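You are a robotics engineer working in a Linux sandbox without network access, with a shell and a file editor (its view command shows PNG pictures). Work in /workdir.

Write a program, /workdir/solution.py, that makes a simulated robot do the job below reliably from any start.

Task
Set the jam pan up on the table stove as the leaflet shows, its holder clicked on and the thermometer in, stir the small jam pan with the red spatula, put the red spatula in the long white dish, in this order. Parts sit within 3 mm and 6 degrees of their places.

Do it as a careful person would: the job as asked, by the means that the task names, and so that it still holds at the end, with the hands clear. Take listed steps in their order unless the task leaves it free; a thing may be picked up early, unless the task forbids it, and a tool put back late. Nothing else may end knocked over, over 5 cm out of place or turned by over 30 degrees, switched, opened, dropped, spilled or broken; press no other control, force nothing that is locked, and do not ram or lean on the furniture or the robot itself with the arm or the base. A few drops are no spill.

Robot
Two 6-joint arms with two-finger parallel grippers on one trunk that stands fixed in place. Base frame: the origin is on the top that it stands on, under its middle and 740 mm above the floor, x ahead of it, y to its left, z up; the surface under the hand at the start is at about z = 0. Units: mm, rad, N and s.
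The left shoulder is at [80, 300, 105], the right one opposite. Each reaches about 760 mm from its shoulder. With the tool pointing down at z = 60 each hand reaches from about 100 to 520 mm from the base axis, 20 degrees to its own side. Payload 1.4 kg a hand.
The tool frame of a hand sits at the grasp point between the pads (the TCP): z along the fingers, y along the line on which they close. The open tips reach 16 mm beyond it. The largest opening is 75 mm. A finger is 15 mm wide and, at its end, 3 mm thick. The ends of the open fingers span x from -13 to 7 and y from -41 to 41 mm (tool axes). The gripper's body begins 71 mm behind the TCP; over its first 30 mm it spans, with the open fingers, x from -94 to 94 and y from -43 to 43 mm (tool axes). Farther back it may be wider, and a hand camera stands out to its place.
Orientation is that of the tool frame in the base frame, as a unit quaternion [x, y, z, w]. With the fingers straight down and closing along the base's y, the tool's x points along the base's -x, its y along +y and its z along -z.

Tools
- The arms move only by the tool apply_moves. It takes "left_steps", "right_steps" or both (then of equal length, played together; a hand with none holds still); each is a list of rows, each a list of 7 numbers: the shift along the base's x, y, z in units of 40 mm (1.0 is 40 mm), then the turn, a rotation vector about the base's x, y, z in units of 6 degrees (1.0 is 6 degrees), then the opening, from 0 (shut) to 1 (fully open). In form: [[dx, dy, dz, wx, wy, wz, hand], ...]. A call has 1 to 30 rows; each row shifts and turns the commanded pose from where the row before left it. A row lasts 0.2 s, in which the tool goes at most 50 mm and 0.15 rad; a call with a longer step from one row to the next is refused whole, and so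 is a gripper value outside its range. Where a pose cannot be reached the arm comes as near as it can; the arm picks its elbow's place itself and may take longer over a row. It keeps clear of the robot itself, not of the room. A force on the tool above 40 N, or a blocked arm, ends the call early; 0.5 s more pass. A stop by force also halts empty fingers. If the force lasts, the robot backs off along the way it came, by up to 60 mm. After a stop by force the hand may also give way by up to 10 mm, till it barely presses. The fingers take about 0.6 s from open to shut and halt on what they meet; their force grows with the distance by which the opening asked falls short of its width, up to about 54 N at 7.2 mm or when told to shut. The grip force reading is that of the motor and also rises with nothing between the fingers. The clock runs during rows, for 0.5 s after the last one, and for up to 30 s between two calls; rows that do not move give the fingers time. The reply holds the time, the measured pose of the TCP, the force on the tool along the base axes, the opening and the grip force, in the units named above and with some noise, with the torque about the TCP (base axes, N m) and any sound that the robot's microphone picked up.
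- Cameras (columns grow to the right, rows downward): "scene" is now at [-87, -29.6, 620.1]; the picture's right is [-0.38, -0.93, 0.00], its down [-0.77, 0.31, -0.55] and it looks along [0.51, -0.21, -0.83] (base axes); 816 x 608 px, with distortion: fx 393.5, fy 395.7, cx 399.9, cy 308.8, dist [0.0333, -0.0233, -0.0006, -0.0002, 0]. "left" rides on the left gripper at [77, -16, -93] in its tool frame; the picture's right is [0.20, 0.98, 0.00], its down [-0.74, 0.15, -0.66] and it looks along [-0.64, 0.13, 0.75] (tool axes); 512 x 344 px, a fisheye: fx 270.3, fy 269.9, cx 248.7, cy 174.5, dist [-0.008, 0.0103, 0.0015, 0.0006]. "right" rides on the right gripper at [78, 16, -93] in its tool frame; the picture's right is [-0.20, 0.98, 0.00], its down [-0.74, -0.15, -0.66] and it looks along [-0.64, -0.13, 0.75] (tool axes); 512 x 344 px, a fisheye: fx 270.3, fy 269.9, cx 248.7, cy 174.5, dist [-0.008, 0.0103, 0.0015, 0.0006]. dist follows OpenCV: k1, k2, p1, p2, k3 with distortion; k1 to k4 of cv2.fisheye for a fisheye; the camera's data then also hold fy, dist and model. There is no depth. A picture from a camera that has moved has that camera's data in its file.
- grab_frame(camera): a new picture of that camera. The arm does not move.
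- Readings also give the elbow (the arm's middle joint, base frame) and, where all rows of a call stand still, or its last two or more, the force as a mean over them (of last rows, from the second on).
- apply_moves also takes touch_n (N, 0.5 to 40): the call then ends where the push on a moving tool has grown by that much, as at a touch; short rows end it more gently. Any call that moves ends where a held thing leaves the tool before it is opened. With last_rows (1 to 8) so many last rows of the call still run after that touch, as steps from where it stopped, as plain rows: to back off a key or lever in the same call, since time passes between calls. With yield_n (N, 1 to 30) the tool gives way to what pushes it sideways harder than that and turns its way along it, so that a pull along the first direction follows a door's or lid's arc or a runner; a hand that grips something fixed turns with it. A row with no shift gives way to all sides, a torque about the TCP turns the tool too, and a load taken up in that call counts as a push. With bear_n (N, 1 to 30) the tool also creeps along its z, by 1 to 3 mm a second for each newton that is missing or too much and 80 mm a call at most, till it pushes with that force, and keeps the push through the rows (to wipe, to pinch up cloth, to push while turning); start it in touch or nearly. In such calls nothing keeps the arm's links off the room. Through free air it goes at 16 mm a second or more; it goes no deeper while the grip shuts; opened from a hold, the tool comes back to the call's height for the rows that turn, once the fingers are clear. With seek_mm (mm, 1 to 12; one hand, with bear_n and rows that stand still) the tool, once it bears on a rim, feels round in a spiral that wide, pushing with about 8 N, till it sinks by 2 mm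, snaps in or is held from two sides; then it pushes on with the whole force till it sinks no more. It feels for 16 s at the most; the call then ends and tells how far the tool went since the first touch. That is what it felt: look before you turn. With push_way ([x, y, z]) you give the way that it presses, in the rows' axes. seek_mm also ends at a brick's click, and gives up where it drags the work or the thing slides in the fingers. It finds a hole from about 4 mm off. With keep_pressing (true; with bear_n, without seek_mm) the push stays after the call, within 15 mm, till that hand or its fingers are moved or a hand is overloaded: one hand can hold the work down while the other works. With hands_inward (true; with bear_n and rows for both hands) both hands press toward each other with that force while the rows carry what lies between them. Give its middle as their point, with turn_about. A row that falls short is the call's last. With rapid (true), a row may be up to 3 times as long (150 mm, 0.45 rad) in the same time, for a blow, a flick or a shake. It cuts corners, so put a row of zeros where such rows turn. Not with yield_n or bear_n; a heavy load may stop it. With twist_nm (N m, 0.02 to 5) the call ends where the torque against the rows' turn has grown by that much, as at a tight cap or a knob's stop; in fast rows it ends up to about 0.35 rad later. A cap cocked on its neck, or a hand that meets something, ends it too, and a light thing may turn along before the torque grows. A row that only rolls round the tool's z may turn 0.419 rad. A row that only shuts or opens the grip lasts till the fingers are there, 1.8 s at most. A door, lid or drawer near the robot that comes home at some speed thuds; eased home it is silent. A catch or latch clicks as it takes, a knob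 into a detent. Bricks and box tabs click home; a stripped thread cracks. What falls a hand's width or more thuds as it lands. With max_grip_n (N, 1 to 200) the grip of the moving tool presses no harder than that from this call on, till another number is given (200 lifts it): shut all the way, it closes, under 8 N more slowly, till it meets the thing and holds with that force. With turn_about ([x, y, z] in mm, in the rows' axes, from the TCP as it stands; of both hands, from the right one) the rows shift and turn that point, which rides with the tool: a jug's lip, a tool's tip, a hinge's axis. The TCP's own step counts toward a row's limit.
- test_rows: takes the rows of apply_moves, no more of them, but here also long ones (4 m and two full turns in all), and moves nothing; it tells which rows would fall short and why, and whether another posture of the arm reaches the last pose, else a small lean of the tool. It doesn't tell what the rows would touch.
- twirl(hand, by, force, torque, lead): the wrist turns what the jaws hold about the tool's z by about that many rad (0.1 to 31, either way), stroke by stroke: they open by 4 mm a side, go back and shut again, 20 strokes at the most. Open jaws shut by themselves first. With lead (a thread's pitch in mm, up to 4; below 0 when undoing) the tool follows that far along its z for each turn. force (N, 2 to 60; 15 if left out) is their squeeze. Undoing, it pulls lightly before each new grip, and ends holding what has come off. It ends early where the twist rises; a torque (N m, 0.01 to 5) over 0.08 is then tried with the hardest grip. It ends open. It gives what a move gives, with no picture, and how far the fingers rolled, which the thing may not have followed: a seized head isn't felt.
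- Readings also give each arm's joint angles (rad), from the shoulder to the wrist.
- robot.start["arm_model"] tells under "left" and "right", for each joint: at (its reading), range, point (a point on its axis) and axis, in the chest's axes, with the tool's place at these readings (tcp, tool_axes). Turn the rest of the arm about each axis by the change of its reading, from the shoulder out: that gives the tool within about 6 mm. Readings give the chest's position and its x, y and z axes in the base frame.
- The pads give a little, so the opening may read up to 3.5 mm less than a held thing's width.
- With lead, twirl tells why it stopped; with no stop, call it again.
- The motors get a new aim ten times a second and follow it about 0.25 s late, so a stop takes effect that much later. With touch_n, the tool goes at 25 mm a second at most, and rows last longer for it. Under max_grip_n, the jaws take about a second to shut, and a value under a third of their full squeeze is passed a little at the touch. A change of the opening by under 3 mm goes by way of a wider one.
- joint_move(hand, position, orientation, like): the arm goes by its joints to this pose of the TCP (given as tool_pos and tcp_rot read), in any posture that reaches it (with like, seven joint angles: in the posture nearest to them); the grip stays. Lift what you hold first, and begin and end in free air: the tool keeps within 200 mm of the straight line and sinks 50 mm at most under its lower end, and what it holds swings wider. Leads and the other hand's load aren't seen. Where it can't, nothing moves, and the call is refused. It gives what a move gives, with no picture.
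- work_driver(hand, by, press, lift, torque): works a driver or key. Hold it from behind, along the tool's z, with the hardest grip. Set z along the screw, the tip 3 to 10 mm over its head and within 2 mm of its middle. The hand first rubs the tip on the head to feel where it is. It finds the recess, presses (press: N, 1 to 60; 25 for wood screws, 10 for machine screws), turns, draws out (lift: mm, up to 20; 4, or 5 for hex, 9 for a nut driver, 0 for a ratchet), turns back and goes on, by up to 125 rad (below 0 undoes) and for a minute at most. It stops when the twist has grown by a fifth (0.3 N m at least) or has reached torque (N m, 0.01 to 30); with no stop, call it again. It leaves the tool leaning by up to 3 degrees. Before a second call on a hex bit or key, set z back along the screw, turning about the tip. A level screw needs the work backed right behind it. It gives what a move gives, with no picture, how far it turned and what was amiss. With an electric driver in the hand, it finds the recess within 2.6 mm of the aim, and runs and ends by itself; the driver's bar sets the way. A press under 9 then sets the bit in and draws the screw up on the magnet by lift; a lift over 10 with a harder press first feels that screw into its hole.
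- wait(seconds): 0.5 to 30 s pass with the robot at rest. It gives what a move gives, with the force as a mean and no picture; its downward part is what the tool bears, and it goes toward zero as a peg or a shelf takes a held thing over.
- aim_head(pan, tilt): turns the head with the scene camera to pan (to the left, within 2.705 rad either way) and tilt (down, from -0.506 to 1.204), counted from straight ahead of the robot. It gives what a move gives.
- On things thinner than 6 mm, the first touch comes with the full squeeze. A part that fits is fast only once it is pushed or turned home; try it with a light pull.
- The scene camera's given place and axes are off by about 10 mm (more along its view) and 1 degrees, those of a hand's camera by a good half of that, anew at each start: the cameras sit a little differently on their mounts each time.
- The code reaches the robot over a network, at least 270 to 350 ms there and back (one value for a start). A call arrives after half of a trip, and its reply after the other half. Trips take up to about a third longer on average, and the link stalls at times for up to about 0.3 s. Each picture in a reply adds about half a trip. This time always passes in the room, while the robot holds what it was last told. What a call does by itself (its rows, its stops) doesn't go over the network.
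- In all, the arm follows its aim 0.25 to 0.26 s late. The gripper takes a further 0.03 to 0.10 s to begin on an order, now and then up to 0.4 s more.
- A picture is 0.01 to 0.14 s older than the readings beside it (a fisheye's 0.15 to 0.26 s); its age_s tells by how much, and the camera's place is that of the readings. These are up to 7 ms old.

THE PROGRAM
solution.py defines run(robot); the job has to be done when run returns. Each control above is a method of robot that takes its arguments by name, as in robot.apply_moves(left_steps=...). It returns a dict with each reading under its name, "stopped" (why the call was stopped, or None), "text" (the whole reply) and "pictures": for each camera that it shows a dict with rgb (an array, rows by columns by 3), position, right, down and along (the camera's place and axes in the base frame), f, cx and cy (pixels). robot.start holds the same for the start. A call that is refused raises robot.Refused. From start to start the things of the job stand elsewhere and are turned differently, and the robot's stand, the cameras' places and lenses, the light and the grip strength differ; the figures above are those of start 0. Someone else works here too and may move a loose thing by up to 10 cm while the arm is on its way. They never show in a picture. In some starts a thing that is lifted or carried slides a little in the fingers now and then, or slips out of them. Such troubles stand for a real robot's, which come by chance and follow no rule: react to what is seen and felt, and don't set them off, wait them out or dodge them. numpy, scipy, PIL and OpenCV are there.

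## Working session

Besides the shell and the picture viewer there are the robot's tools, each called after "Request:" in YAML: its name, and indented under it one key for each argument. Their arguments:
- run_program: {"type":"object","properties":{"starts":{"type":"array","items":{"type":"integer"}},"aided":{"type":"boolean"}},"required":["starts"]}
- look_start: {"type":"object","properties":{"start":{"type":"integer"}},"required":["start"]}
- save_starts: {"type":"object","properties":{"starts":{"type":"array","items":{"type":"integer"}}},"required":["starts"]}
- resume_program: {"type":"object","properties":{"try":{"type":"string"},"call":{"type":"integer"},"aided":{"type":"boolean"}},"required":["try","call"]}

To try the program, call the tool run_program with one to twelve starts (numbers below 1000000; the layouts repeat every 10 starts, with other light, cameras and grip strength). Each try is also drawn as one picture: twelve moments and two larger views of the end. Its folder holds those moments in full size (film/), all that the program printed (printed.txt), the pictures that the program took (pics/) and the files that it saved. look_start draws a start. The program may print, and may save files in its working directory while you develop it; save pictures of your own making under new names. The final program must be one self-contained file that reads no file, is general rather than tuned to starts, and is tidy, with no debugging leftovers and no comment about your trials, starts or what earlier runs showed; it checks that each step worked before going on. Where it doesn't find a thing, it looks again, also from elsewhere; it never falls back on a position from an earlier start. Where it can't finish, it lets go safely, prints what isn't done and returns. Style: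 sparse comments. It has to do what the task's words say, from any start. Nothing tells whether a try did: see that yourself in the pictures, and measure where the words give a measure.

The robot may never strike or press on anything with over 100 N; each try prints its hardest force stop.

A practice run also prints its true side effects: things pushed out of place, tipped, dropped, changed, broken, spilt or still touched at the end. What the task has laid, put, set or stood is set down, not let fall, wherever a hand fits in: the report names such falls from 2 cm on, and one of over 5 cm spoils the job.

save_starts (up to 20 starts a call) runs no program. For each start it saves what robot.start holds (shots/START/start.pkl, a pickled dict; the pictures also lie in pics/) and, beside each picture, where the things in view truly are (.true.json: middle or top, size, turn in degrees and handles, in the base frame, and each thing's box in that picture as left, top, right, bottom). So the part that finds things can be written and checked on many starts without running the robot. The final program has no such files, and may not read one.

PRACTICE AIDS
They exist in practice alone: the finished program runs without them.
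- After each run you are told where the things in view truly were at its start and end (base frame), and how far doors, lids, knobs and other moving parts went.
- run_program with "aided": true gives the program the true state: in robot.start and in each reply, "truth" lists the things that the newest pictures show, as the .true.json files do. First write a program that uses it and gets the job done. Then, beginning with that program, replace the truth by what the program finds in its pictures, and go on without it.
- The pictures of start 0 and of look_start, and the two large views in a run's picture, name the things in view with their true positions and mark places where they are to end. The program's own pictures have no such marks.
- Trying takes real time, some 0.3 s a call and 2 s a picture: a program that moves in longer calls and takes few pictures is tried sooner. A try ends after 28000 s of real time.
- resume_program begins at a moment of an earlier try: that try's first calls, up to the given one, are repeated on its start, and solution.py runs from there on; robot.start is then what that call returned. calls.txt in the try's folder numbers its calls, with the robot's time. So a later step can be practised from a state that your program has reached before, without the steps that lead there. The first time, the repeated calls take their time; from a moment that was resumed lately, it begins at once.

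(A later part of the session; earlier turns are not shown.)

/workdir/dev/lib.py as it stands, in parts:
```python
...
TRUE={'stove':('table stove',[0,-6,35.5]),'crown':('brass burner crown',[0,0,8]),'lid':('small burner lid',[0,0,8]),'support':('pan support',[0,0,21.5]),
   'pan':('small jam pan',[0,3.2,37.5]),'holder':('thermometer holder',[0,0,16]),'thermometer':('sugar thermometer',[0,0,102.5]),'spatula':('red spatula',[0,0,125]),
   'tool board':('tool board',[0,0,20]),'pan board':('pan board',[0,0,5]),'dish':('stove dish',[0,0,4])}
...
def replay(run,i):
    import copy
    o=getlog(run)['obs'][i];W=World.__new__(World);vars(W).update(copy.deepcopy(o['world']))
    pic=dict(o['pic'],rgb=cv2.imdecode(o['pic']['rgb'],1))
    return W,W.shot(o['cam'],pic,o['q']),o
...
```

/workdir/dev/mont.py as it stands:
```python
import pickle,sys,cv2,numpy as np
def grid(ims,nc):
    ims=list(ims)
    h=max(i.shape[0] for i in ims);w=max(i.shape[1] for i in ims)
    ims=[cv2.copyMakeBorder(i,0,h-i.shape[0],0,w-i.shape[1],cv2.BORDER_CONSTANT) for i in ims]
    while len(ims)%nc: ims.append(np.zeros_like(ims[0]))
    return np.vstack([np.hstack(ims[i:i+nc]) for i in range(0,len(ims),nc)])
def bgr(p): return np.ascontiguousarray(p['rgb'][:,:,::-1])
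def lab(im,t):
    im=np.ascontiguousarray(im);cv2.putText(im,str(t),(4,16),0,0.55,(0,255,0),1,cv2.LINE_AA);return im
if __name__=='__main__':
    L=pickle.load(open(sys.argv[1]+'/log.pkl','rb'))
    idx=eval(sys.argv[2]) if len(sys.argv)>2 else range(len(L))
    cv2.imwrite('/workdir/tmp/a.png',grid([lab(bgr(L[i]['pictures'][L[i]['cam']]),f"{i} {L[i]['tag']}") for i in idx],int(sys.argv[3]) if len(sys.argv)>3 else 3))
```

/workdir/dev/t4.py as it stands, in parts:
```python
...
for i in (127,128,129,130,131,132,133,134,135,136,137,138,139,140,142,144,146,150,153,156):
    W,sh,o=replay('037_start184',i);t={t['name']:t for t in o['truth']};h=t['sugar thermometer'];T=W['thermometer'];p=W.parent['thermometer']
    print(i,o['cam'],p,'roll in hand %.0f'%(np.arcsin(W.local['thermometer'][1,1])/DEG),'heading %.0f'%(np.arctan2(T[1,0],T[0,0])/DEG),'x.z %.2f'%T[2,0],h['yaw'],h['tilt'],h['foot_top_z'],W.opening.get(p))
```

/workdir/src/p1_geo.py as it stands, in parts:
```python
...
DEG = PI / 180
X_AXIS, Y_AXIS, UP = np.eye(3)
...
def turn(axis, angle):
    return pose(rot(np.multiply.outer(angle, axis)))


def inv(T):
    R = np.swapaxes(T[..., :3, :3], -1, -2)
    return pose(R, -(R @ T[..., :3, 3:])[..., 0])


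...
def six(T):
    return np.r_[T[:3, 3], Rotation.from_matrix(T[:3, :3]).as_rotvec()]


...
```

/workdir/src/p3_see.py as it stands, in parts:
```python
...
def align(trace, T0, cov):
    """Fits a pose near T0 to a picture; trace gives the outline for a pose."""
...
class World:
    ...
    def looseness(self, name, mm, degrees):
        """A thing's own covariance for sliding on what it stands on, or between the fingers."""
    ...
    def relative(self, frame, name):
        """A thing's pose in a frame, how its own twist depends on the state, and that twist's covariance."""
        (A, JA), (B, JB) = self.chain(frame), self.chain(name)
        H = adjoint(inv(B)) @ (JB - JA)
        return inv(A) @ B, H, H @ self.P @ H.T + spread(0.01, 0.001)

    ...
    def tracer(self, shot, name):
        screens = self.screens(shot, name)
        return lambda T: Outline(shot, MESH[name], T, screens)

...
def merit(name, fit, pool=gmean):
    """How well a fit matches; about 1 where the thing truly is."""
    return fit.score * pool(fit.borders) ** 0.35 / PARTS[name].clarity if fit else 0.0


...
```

```bash
cd /workdir/dev; sed -n '60,202p' ../src/p3_see.py; cat > t5.py <<'E'
from lib import *
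n='thermometer'
for i in (123,126,127,128,130,131,132,134,135,136,138,139,140,141,143,145,150,152):
    W,sh,o=replay('037_start184',i);T,_,S=W.relative(sh.camera,n);tr=W.tracer(sh,n)
    fits=[align(tr,T@turn(UP,r*DEG),2*S+W.looseness(n,1.5,1)) for r in range(-30,31,10)]
    print(i,o['cam'],np.array([merit(n,f) for f in fits]),np.array([six(inv(T)@f.T)[5]/DEG if f else 0 for f in fits]).round(),'sd %.1f'%(S[5,5]**.5/DEG))
E
python t5.py
```

```text
        self.k = np.r_[np.asarray(picture.get("dist", []), float), np.zeros(5)][:5]
        self.fisheye = picture.get("model") == "fisheye"
        self.size = np.array(self.lab.shape[1::-1])
        self.gripper = np.zeros(self.lab.shape[:2], np.uint8)
        self.robot_tris, self.balls = [], np.zeros((0, 4))

    def lens(self, P):
        k = self.k
        if self.fisheye:
            r = np.hypot(P[..., 0], P[..., 1]) + 1e-9
            t = np.arctan2(r, P[..., 2])
            s = np.minimum(t, 1.3) ** 2
            u = P[..., :2] * (t * (1 + s * (k[0] + s * (k[1] + s * (k[2] + s * k[3])))) / r)[..., None]
        else:
            x, y = (P[..., i] / np.maximum(P[..., 2], 1e-3) for i in (0, 1))
            s = np.minimum(x * x + y * y, 2.5)
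            g = 1 + s * (k[0] + s * (k[1] + s * k[4]))
            u = np.stack([x * g + 2 * k[2] * x * y + k[3] * (s + 2 * x * x),
                          y * g + 2 * k[3] * x * y + k[2] * (s + 2 * y * y)], -1)
        return u * self.f + self.c

    def inside(self, P, border=4):
        uv = self.lens(P)
        ok = (P[..., 2] > 20) & (uv > border).all(-1) & (uv < self.size - 1 - border).all(-1)
        return ok & (norm(uv - self.c, axis=-1) < (284 - border if self.fisheye else 1.4 * self.f[0]))

    def under_gripper(self, uv):
        u, v = np.moveaxis(np.clip(np.rint(uv), 0, self.size - 1).astype(int), -1, 0)
        return self.gripper[v, u] > 0

    def under_arm(self, P):
        centres, radii = self.balls[:, :3], self.balls[:, 3] + 6
        along = unit(P) @ centres.T
        return ((np.sum(centres ** 2, 1) - along ** 2 < radii ** 2) & (along > radii)
                & (along < norm(P, axis=-1, keepdims=True))).any(-1)


class Outline:
    """The visible edge points of a mesh at the pose T in the camera's frame."""

    def __init__(self, shot, mesh, T, screens=(), most=500, near=False):
        P, D, N, paints = mesh.edge_points(inv(T)[:3, 3], 2.5 / shot.f[0], most)
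        Q = xf(T, P)
        k = np.flatnonzero(~behind(Q, xf(T, mesh.tris)))
        facing = paints[k]
        k = k[shot.inside(Q[k])]
        k = k[~shot.under_arm(Q[k])]
        k = k[~(shot.under_gripper(shot.lens(Q[k])) & ((paints[k] == "black") | (norm(Q[k], axis=1) > 140)))]
        for tris in screens:
            k = k[~behind(Q[k], tris)]
        self.shot, self.count, self.share = shot, len(k), len(k) / max(len(facing), 1)
        self.coats = [paints[k] == coat for coat in mesh.coats]
        self.cover = min(np.sum(paints[k] == coat) / max(np.sum(facing == coat), 1) for coat in mesh.coats)
        self.P, self.paints, self.rim, self.range = P[k], paints[k], N[k].any(1), norm(Q[k], axis=1)
        self.uv = shot.lens(Q[k])
        slope = np.stack([(shot.lens(Q[k] + 0.01 * axis) - self.uv) / 0.01 for axis in T[:3, :3].T], -1)
        along = unit(np.einsum("ijk,ik->ij", slope, D[k]))
        normal = along[:, ::-1] * [-1, 1]
        g = np.einsum("ij,ijk->ik", normal, slope)
        outward = np.where(np.sum(g * N[k], 1) < 0, -1, 1)[:, None]
        self.along, self.normal, self.J = along, normal * outward, np.c_[g, np.cross(self.P, g)] * outward

    def scan(self, reach):
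        """Contrast, likeness to the wanted edge and lightness at each half pixel across each point."""
        at = self.uv[:, None] + np.arange(-reach - 2, reach + 2.1, 0.5)[:, None] * self.normal[:, None]
        a, b, c = (cv2.remap(self.shot.lab, np.float32(at + side * self.along[:, None]), None, cv2.INTER_CUBIC,
                             borderMode=cv2.BORDER_REPLICATE) for side in (-1.2, 0, 1.2))
        lab, askew = (a + b + c) / 3, np.sum((a - c)[:, 4:-4] ** 2, 2)
        contrast = norm(lab[:, 6:-2] + lab[:, 5:-3] - lab[:, 3:-5] - lab[:, 2:-6], axis=2) / 3
        like = self.likeness(lab)
        within, without = like[:, :-8], like[:, 8:]
        match = np.where(self.rim[:, None], within * (1 - 0.4 * without), np.maximum(within, without))
        contrast[self.shot.under_gripper(at[:, 4:-4]) & (self.range[:, None] > 140)] = 0
        return contrast, contrast ** 2 / (contrast ** 2 + askew + 2.5) * (0.3 + 0.7 * match), lab[..., 0]

    def borders(self):
        """How clearly each main paint ends at the silhouette."""
        at = self.uv[:, None] + np.array([-3, -2, -1, 2.5, 4])[:, None] * self.normal[:, None]
        like = self.likeness(cv2.remap(self.shot.lab, np.float32(at), None, cv2.INTER_LINEAR))
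        step = (like[:, :3].max(1) - like[:, 3:].mean(1)).clip(0.03)
        return [step[k].mean() for k in self.rim & self.coats if k.sum() > 0.06 * self.rim.sum()] or [0.03]

    def likeness(self, lab):
        return likeness(tone(lab), *np.moveaxis(np.array([PAINTS[paint] for paint in self.paints])[:, None], 2, 0))

    def offsets(self, width):
        """How far the best nearby edge lies from each point, in pixels, and how good it is."""
        contrast, quality, light = self.scan(5)
        steps = np.arange(-4.5, 4.6, 0.5)
        a, b, c = contrast[:, :-2], contrast[:, 1:-1], contrast[:, 2:]
        quality = quality[:, 1:-1] * ((b >= a) & (b > c))
        best = np.argmax(quality * b ** 0.3 * np.exp(-0.5 * (steps / width) ** 2), 1)
        a, b, c, quality = (v[np.arange(self.count), best] for v in (a, b, c, quality))
        within, without = (light[np.arange(self.count), best + k] + 16 for k in (1, 9))
        bleed = 0.4 * self.shot.fisheye * (within - without) / (within + without)
        return steps[best] + np.clip(0.25 * (a - c) / np.minimum(a - 2 * b + c, -1e-6), -0.3, 0.3) - bleed, quality


def search(outline, scatter, penalty):
    """The twist, drawn from about scatter, that lays an outline best on the picture's edges."""
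    root = np.linalg.cholesky(scatter)
    reach = int(min(3 * norm(outline.J @ root) / outline.count ** 0.5 + 3, 70))
    quality = outline.scan(reach)[1]
    keep = np.arange(0, outline.count, 1 + outline.count // 200)
    quality, J = quality[keep], outline.J[keep]
    mean, rows = np.zeros(6), np.arange(len(keep))[:, None]
    for _ in range(6):
        blur = max(0.5 * norm(J @ root) / len(keep) ** 0.5, 0.5)
        soft = gaussian_filter1d(maximum_filter1d(quality, 2 * int(blur) + 1), blur)
        soft[:, [0, -1]] = soft.mean(1, keepdims=True)
        x = mean + RANDOM.normal(size=(900, 6)) @ root.T
        columns = np.clip(2 * (J @ x.T + reach) + 0.5, 0, 4 * reach).astype(int)
        best = x[np.argsort(penalty(x) - soft[rows, columns].mean(0))[:40]]
        mean, root = best.mean(0), np.linalg.cholesky(1.2 * np.cov(best.T) + 1e-6 * scatter)
    return mean


def align(trace, T0, cov):
    """Fits a pose near T0 to a picture; trace gives the outline for a pose."""
    T, scatter, prior = T0, cov, np.linalg.inv(cov)
    outline = trace(T)
    while outline.count >= 12 and np.sum(outline.J @ scatter * outline.J) > outline.count:
        x0 = six(inv(T0) @ T)
        T = T @ twist(search(outline, scatter, lambda x: 0.002 * np.sum((x + x0) @ prior * (x + x0), 1)))
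        outline, scatter = trace(T), scatter * 0.12
    for width in (2.0, 1.2):
        if outline.count < 12:
            return None
        r, quality = outline.offsets(width)
        sigma = np.hypot(0.4, 0.3 * outline.shot.f[0] / outline.range)
        x0, x = six(inv(T0) @ T), np.zeros(6)
        for _ in range(4):
            agree = 1 / (1 + ((r - outline.J @ x) / (width * sigma)) ** 2)
            weight = quality * agree / sigma ** 2 * 1.2 / outline.count ** 0.5
            information = outline.J.T @ (outline.J * weight[:, None])
            x = np.linalg.solve(information + prior, outline.J.T @ (weight * r) - prior @ x0)
        score = np.mean(quality * np.exp(-0.5 * ((r - outline.J @ x) / (2 * sigma)) ** 2))
        T = T @ twist(x)
        fit = Fit(T, information, score, outline.borders(), outline.count, outline.share, outline.cover,
                  outline.P.mean(0))
        outline = trace(T) if width > 1.5 else outline
    return fit

123 right [1.29 1.39 1.32 1.29 1.11 0.75 0.73] [-30. -20. -11.   0.   7.  17.  27.] sd 1.8
126 right [0.28 0.29 0.31 0.38 0.41 0.44 0.4 ] [-33. -20. -10.  -1.  11.  21.  31.] sd 1.4
127 right [1.26 1.4  1.24 1.26 1.17 0.87 0.82] [-27. -20. -11.   0.   7.  16.  26.] sd 1.7
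128 right [1.22 1.31 1.25 1.27 1.1  0.74 0.72] [-28. -21. -11.  -0.   8.  17.  27.] sd 1.4
130 right [1.24 1.36 1.26 1.17 1.05 0.76 0.59] [-30. -20. -11.   1.   7.  21.  27.] sd 1.8
131 left [0.6  0.63 0.7  0.72 0.56 0.59 0.54] [-29. -18.  -8.  -0.  10.  19.  29.] sd 1.4
132 left [0.63 0.59 0.64 0.66 0.54 0.6  0.48] [-28. -21.  -9.  -0.  10.  19.  28.] sd 1.2
134 left [0.6  0.57 0.54 0.59 0.5  0.55 0.49] [-28. -21.  -9.  -0.  10.  19.  29.] sd 1.1
135 left [0.49 0.49 0.47 0.47 0.42 0.48 0.42] [-27. -23.  -9.  -1.  10.  19.  29.] sd 1.7
136 right [1.01 0.94 1.07 0.95 0.83 0.51 0.61] [-30. -18. -10.   0.   8.  20.  30.] sd 1.5
138 right [0.82 0.88 0.81 0.86 0.7  0.61 0.57] [-30. -18. -10.  -0.   8.  20.  29.] sd 1.3
139 right [0.86 0.89 0.77 0.76 0.65 0.48 0.4 ] [-30. -19. -11.   0.   7.  19.  27.] sd 1.8
140 scene [0.57 0.62 0.58 0.54 0.52 0.51 0.59] [-31. -20. -11.  -1.   8.  21.  33.] sd 1.6
141 left [0.54 0.61 0.64 0.59 0.54 0.43 0.44] [-30. -19. -10.  -3.   8.  15.  29.] sd 1.5
143 left [0.63 1.03 0.81 1.18 0.94 0.52 0.41] [-25. -19.  -9.   0.  10.  18.  29.] sd 1.2
145 left [0.66 0.99 1.07 1.07 0.94 0.45 0.38] [-24. -19.  -6.  -1.  10.  18.  29.] sd 1.2
150 left [0.68 0.7  0.73 0.56 0.46 0.53 0.57] [-31. -18. -11.  -4.   5.  22.  33.] sd 1.5
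152 left [0.67 0.8  0.79 0.67 0.53 0.2  0.18] [-25. -17. -15.  -1.   3.  18.  29.] sd 1.3
```

```bash
cd /workdir; ls; ls dev src; wc -l src/*; cat src/p1_geo*
```

```text
dev
pics
runs
shots
solution.py
src
start0
tmp
dev:
G.json
ba.sh
ba1.py
ba2.py
base0.py
bun.pkl
bun.py
c.py
cam.py
ck.py
cu.py
cw.py
cy.py
cz.py
d1.pkl
d2.pkl
e.py
e1.py
e2.py
e3.py
e4.py
e5.py
ed.py
en.py
err.pkl
err.py
err2.py
ev.py
ffit.py
final_a.py
fl.py
fs.py
fx.py
hb.py
insp.py
jump.py
kin.py
kin0.py
lib.py
mer.py
mesh.py
mk.py
mont.py
mounts.pkl
mv.py
mv2.py
ng.py
ng2.py
o1
o2
ov.py
p.sh
pb.py
pb2.py
pe.py
pf.py
pf2.py
pf3.py
pl.py
plot.py
pm.py
pt.py
pv.py
q1.py
q2.py
r1.py
r2.py
r3.py
r4.py
rec.pkl
red.py
ring.py
rp.py
s.sh
st.py
sug.py
sug2.py
sug3.py
sv1.py
sv2.py
sv3.py
t.py
t1.py
t2.py
t3.py
t4.py
t5.py
ta.py
tail.py
tb.py
tc.py
th.py
th2.py
ts.py
tt.py
util.py
v.py
w.sh
x1.py
x_drop.py
x_lost.py
x_pan.py
x_stir.py
y.py
z.py
zoom.py

src:
p1_geo.py
p2_parts.py
p3_see.py
p4_find.py
p5_plan.py
p6_move.py
p7_job.py
   213 src/p1_geo.py
   192 src/p2_parts.py
   463 src/p3_see.py
   192 src/p4_find.py
   342 src/p5_plan.py
   134 src/p6_move.py
   524 src/p7_job.py
  2060 total
"""Sets up the table stove with its jam pan, stirs the jam and lays the spatula in the dish.

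Lengths are in mm and angles in rad; poses are 4 x 4 matrices in the base frame.
"""
import re
from collections import Counter, namedtuple
from contextlib import suppress
from copy import deepcopy
from functools import partial
from itertools import chain, product

import cv2
import numpy as np
from scipy.ndimage import gaussian_filter1d, maximum_filter1d
from scipy.sparse.csgraph import dijkstra
from scipy.spatial.transform import Rotation
from scipy.stats import gmean

PI = np.pi
DEG = PI / 180
X_AXIS, Y_AXIS, UP = np.eye(3)
RANDOM = np.random.default_rng(0)
norm = np.linalg.norm


# Geometry

def unit(v):
    v = np.asarray(v, float)
    return v / (norm(v, axis=-1, keepdims=True) + 1e-12)


def wrap(a):
    return (a + PI) % (2 * PI) - PI


def circle(n):
    return np.arange(n) * 2 * PI / n


def rot(v):
    v = np.array(v, float)
    return Rotation.from_rotvec(v.reshape(-1, 3)).as_matrix().reshape(v.shape + (3,))


def pose(R=np.eye(3), p=(0, 0, 0)):
    T = np.zeros(np.broadcast_shapes(np.shape(R)[:-2], np.shape(p)[:-1]) + (4, 4))
    T[..., :3, :3], T[..., :3, 3], T[..., 3, 3] = R, p, 1
    return T


def shift(x=0.0, y=0.0, z=0.0):
    return pose(p=np.stack(np.broadcast_arrays(x, y, z), -1))


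def turn(axis, angle):
    return pose(rot(np.multiply.outer(angle, axis)))


def inv(T):
    R = np.swapaxes(T[..., :3, :3], -1, -2)
    return pose(R, -(R @ T[..., :3, 3:])[..., 0])


def xf(T, P):
    """Points P (n x 3) in each of the frames T."""
    return P @ np.swapaxes(T[..., :3, :3], -1, -2) + T[..., None, :3, 3]


def apart(A, B, points, metric=np.eye(3)):
    return norm((xf(A, points) - xf(B, points)) @ metric, axis=-1).max(-1)


def twist(x):
    return pose(rot(x[..., 3:]), x[..., :3])


def six(T):
    return np.r_[T[:3, 3], Rotation.from_matrix(T[:3, :3]).as_rotvec()]


def adjoint(T):
    R = T[:3, :3]
    return np.block([[R, np.cross(T[:3, 3], R.T).T], [np.zeros((3, 3)), R]])


def heading(T):
    return np.arctan2(T[..., 1, 0] - T[..., 0, 1], T[..., 0, 0] + T[..., 1, 1])


def spread(mm, degrees):
    return np.diag(np.r_[np.broadcast_to(mm, 3), np.broadcast_to(degrees, 3) * DEG] ** 2)


# The arms

SIDE = {"left": 1.0, "right": -1.0}
OTHER = {"left": "right", "right": "left"}
# The lower limits keep the elbow from snapping through its stretched posture.
Q_LOW = np.array([-2.583, -1.536, 0.45, -1.536, 0.2, -2.059])
Q_HIGH = np.array([3.019, 2.059, 2.65, 1.536, 2.94, 2.059])
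BACKLASH = np.radians([0.2, 0.04, 0.02, 0.06, 0.14, 0.17])
TOOL_OFFSET, TOOL_NOISE = shift(-0.9), spread(0.8, 0.2)
LINK_WEIGHTS = [(1, 12.8, [0, 0, 132]), (2, 9.8, [120, 0, 55]), (3, 4.4, [60, 0, 5]), (4, 3.9, [35, 0, 0]),
                (5, 6.4, [85, 0, -15])]
MOUNT = {"left": pose(rot(np.radians([-34.34, -28.04, 74.67])), [77.5, -16, -93.2]),
         "right": pose(rot(np.radians([-29.51, -36.3, 96.8])), [77.5, 16, -93.2])}


def read_joints(reply, hand):
    return np.delete(reply[hand + "_joint angles"], 2)


def joint_axes(hand):
    s = SIDE[hand]
    return np.array([-s * UP, Y_AXIS, Y_AXIS, Y_AXIS, s * UP, -s * X_AXIS])


def link_frames(hand, q):
    offsets = [[60, 300 * SIDE[hand], 105], [20, 0, 0], [0, 0, 264], [245, 0, 60], [74, 0, 0], [0, 0, 0]]
    angles = q - np.array([0, 0, PI / 2, 0, PI / 2, 0])
    frames = [np.eye(4)]
    for i, axis in enumerate(joint_axes(hand)):
        frames.append(frames[-1] @ pose(rot(angles[..., i, None] * axis), offsets[i]))
    return frames[1:] + [frames[-1] @ shift(166.3, 0, -44) @ turn(Y_AXIS, PI / 2)]


def fk(hand, q):
    return link_frames(hand, q)[-1]


def ik(hand, T):
    """Joint angles for tool poses, and how much nearer or farther the wrist could be."""
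    s, R = SIDE[hand], T[..., :3, :3]
    wrist = T[..., :3, 3] - 44 * R[..., 0] - 166.3 * R[..., 2] - [60, 300 * s, 105]
    yaw, radius = np.arctan2(wrist[..., 1], wrist[..., 0]), np.hypot(wrist[..., 0], wrist[..., 1])
    cos, sin = np.cos(yaw)[..., None], np.sin(yaw)[..., None]
    ahead, across = cos * R[..., 0, :] + sin * R[..., 1, :], cos * R[..., 1, :] - sin * R[..., 0, :]
    pitch = np.arctan2(-R[..., 2, 2], ahead[..., 2])
    x, z = radius - 20 - 74 * np.cos(pitch), wrist[..., 2] + 74 * np.sin(pitch)
    a, b, d = 264.0, np.hypot(245, 60), np.hypot(x, z)
    lean = np.arctan2(x, z) - np.arccos(np.clip((a * a + d * d - b * b) / (2 * a * d), -1, 1))
    fore = np.arctan2(a * np.cos(lean) - z, x - a * np.sin(lean)) + np.arctan2(60, 245)
    q = np.stack([-s * yaw, lean, fore - lean + PI / 2, wrap(pitch - fore),
                  PI / 2 + s * np.arcsin(np.clip(across[..., 2], -1, 1)),
                  -s * np.arctan2(across[..., 0], across[..., 1])], -1)
    return q, np.minimum(a + b - 4 - d, radius - 70)


def joint_twists(hand, frames):
    frames = np.array(frames[:6])
    axes = np.einsum("ijk,ik->ij", frames[:, :3, :3], joint_axes(hand))
    return np.c_[np.cross(frames[:, :3, 3], axes), axes].T


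def torques(hand, q, weights):
    """Joint torques in N m from weights, each given as link, newtons and place on that link."""
    frames = link_frames(hand, q)
    twists = joint_twists(hand, frames)
    return sum(-newtons * np.r_[UP, np.cross(xf(frames[link], np.array(at))[0], UP)] @ twists * (np.arange(6) <= link)
               for link, newtons, at in weights) / 1000


def own_load(hand, q):
    return torques(hand, q, LINK_WEIGHTS) - [0, 5, 5.3, 0.5, 0, 0]


def finger_back(z):
    return -5.8 - 0.888 * (14.8 - z)


def finger_thickness(z):
    return np.interp(z, [-53.3, -11.8, 14.8], [24.7, 7.5, 2.7])


def finger_balls(opening):
    return np.array([(x, side * (opening / 2 + y), z, 0.5)
                     for z, n in ((15.5, 3), (6, 3), (-6, 3), (-20, 3), (-36, 4), (-53, 4))
                     for x in np.linspace(finger_back(z), 7, n) for y in (0, finger_thickness(z)) for side in (1, -1)])


def palm_balls(hand):
    y = -18 * SIDE[hand]
    return np.array([(x, y, -82, 23) for x, y in product((-72, -40, -8), (-38, 0, 38))]
                    + [(-44, 0, -125, 32), (-44, 0, -166, 34), (85, y, -102, 20), (55, y * 0.7, -110, 12),
                       (25, y * 0.4, -116, 12), (0, y * 0.2, -120, 12)], float)


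def arm_balls(hand, q, carried):
    """Balls (x, y, z, radius) that cover an arm, followed by those that its tool carries."""
    frames = link_frames(hand, q)
    groups = [(1, np.array([(0, 0, z, 38) for z in (0, 55, 110, 165, 215)] + [(0, 0, 264, 50)])),
              (2, np.array([(45, 0, 50, 50), (100, 0, 60, 42), (150, 0, 60, 40), (200, 0, 60, 40), (245, 0, 60, 42)])),
              (3, np.array([(35, 0, 0, 36), (74, 0, 40, 40)])), (6, np.r_[palm_balls(hand), carried])]
    return np.concatenate([xf_balls(frames[i], balls) for i, balls in groups], -2)


def dots(P):
    return np.concatenate([P, 0 * P[..., :1]], -1)


def xf_balls(T, balls):
    centres = xf(T, balls[..., :3])
    return np.concatenate([centres, np.broadcast_to(balls[..., 3:], centres[..., :1].shape)], -1)


def ball_gap(a, b):
    """The least distance between two sets of balls."""
    p, q = a[..., :3], np.swapaxes(b[..., :3], -1, -2)
    squares = np.sum(p * p, -1, keepdims=True) + np.sum(q * q, -2, keepdims=True) - 2 * p @ q
    return (np.abs(squares) ** 0.5 - a[..., 3:] - b[..., None, :, 3]).min((-1, -2))
```

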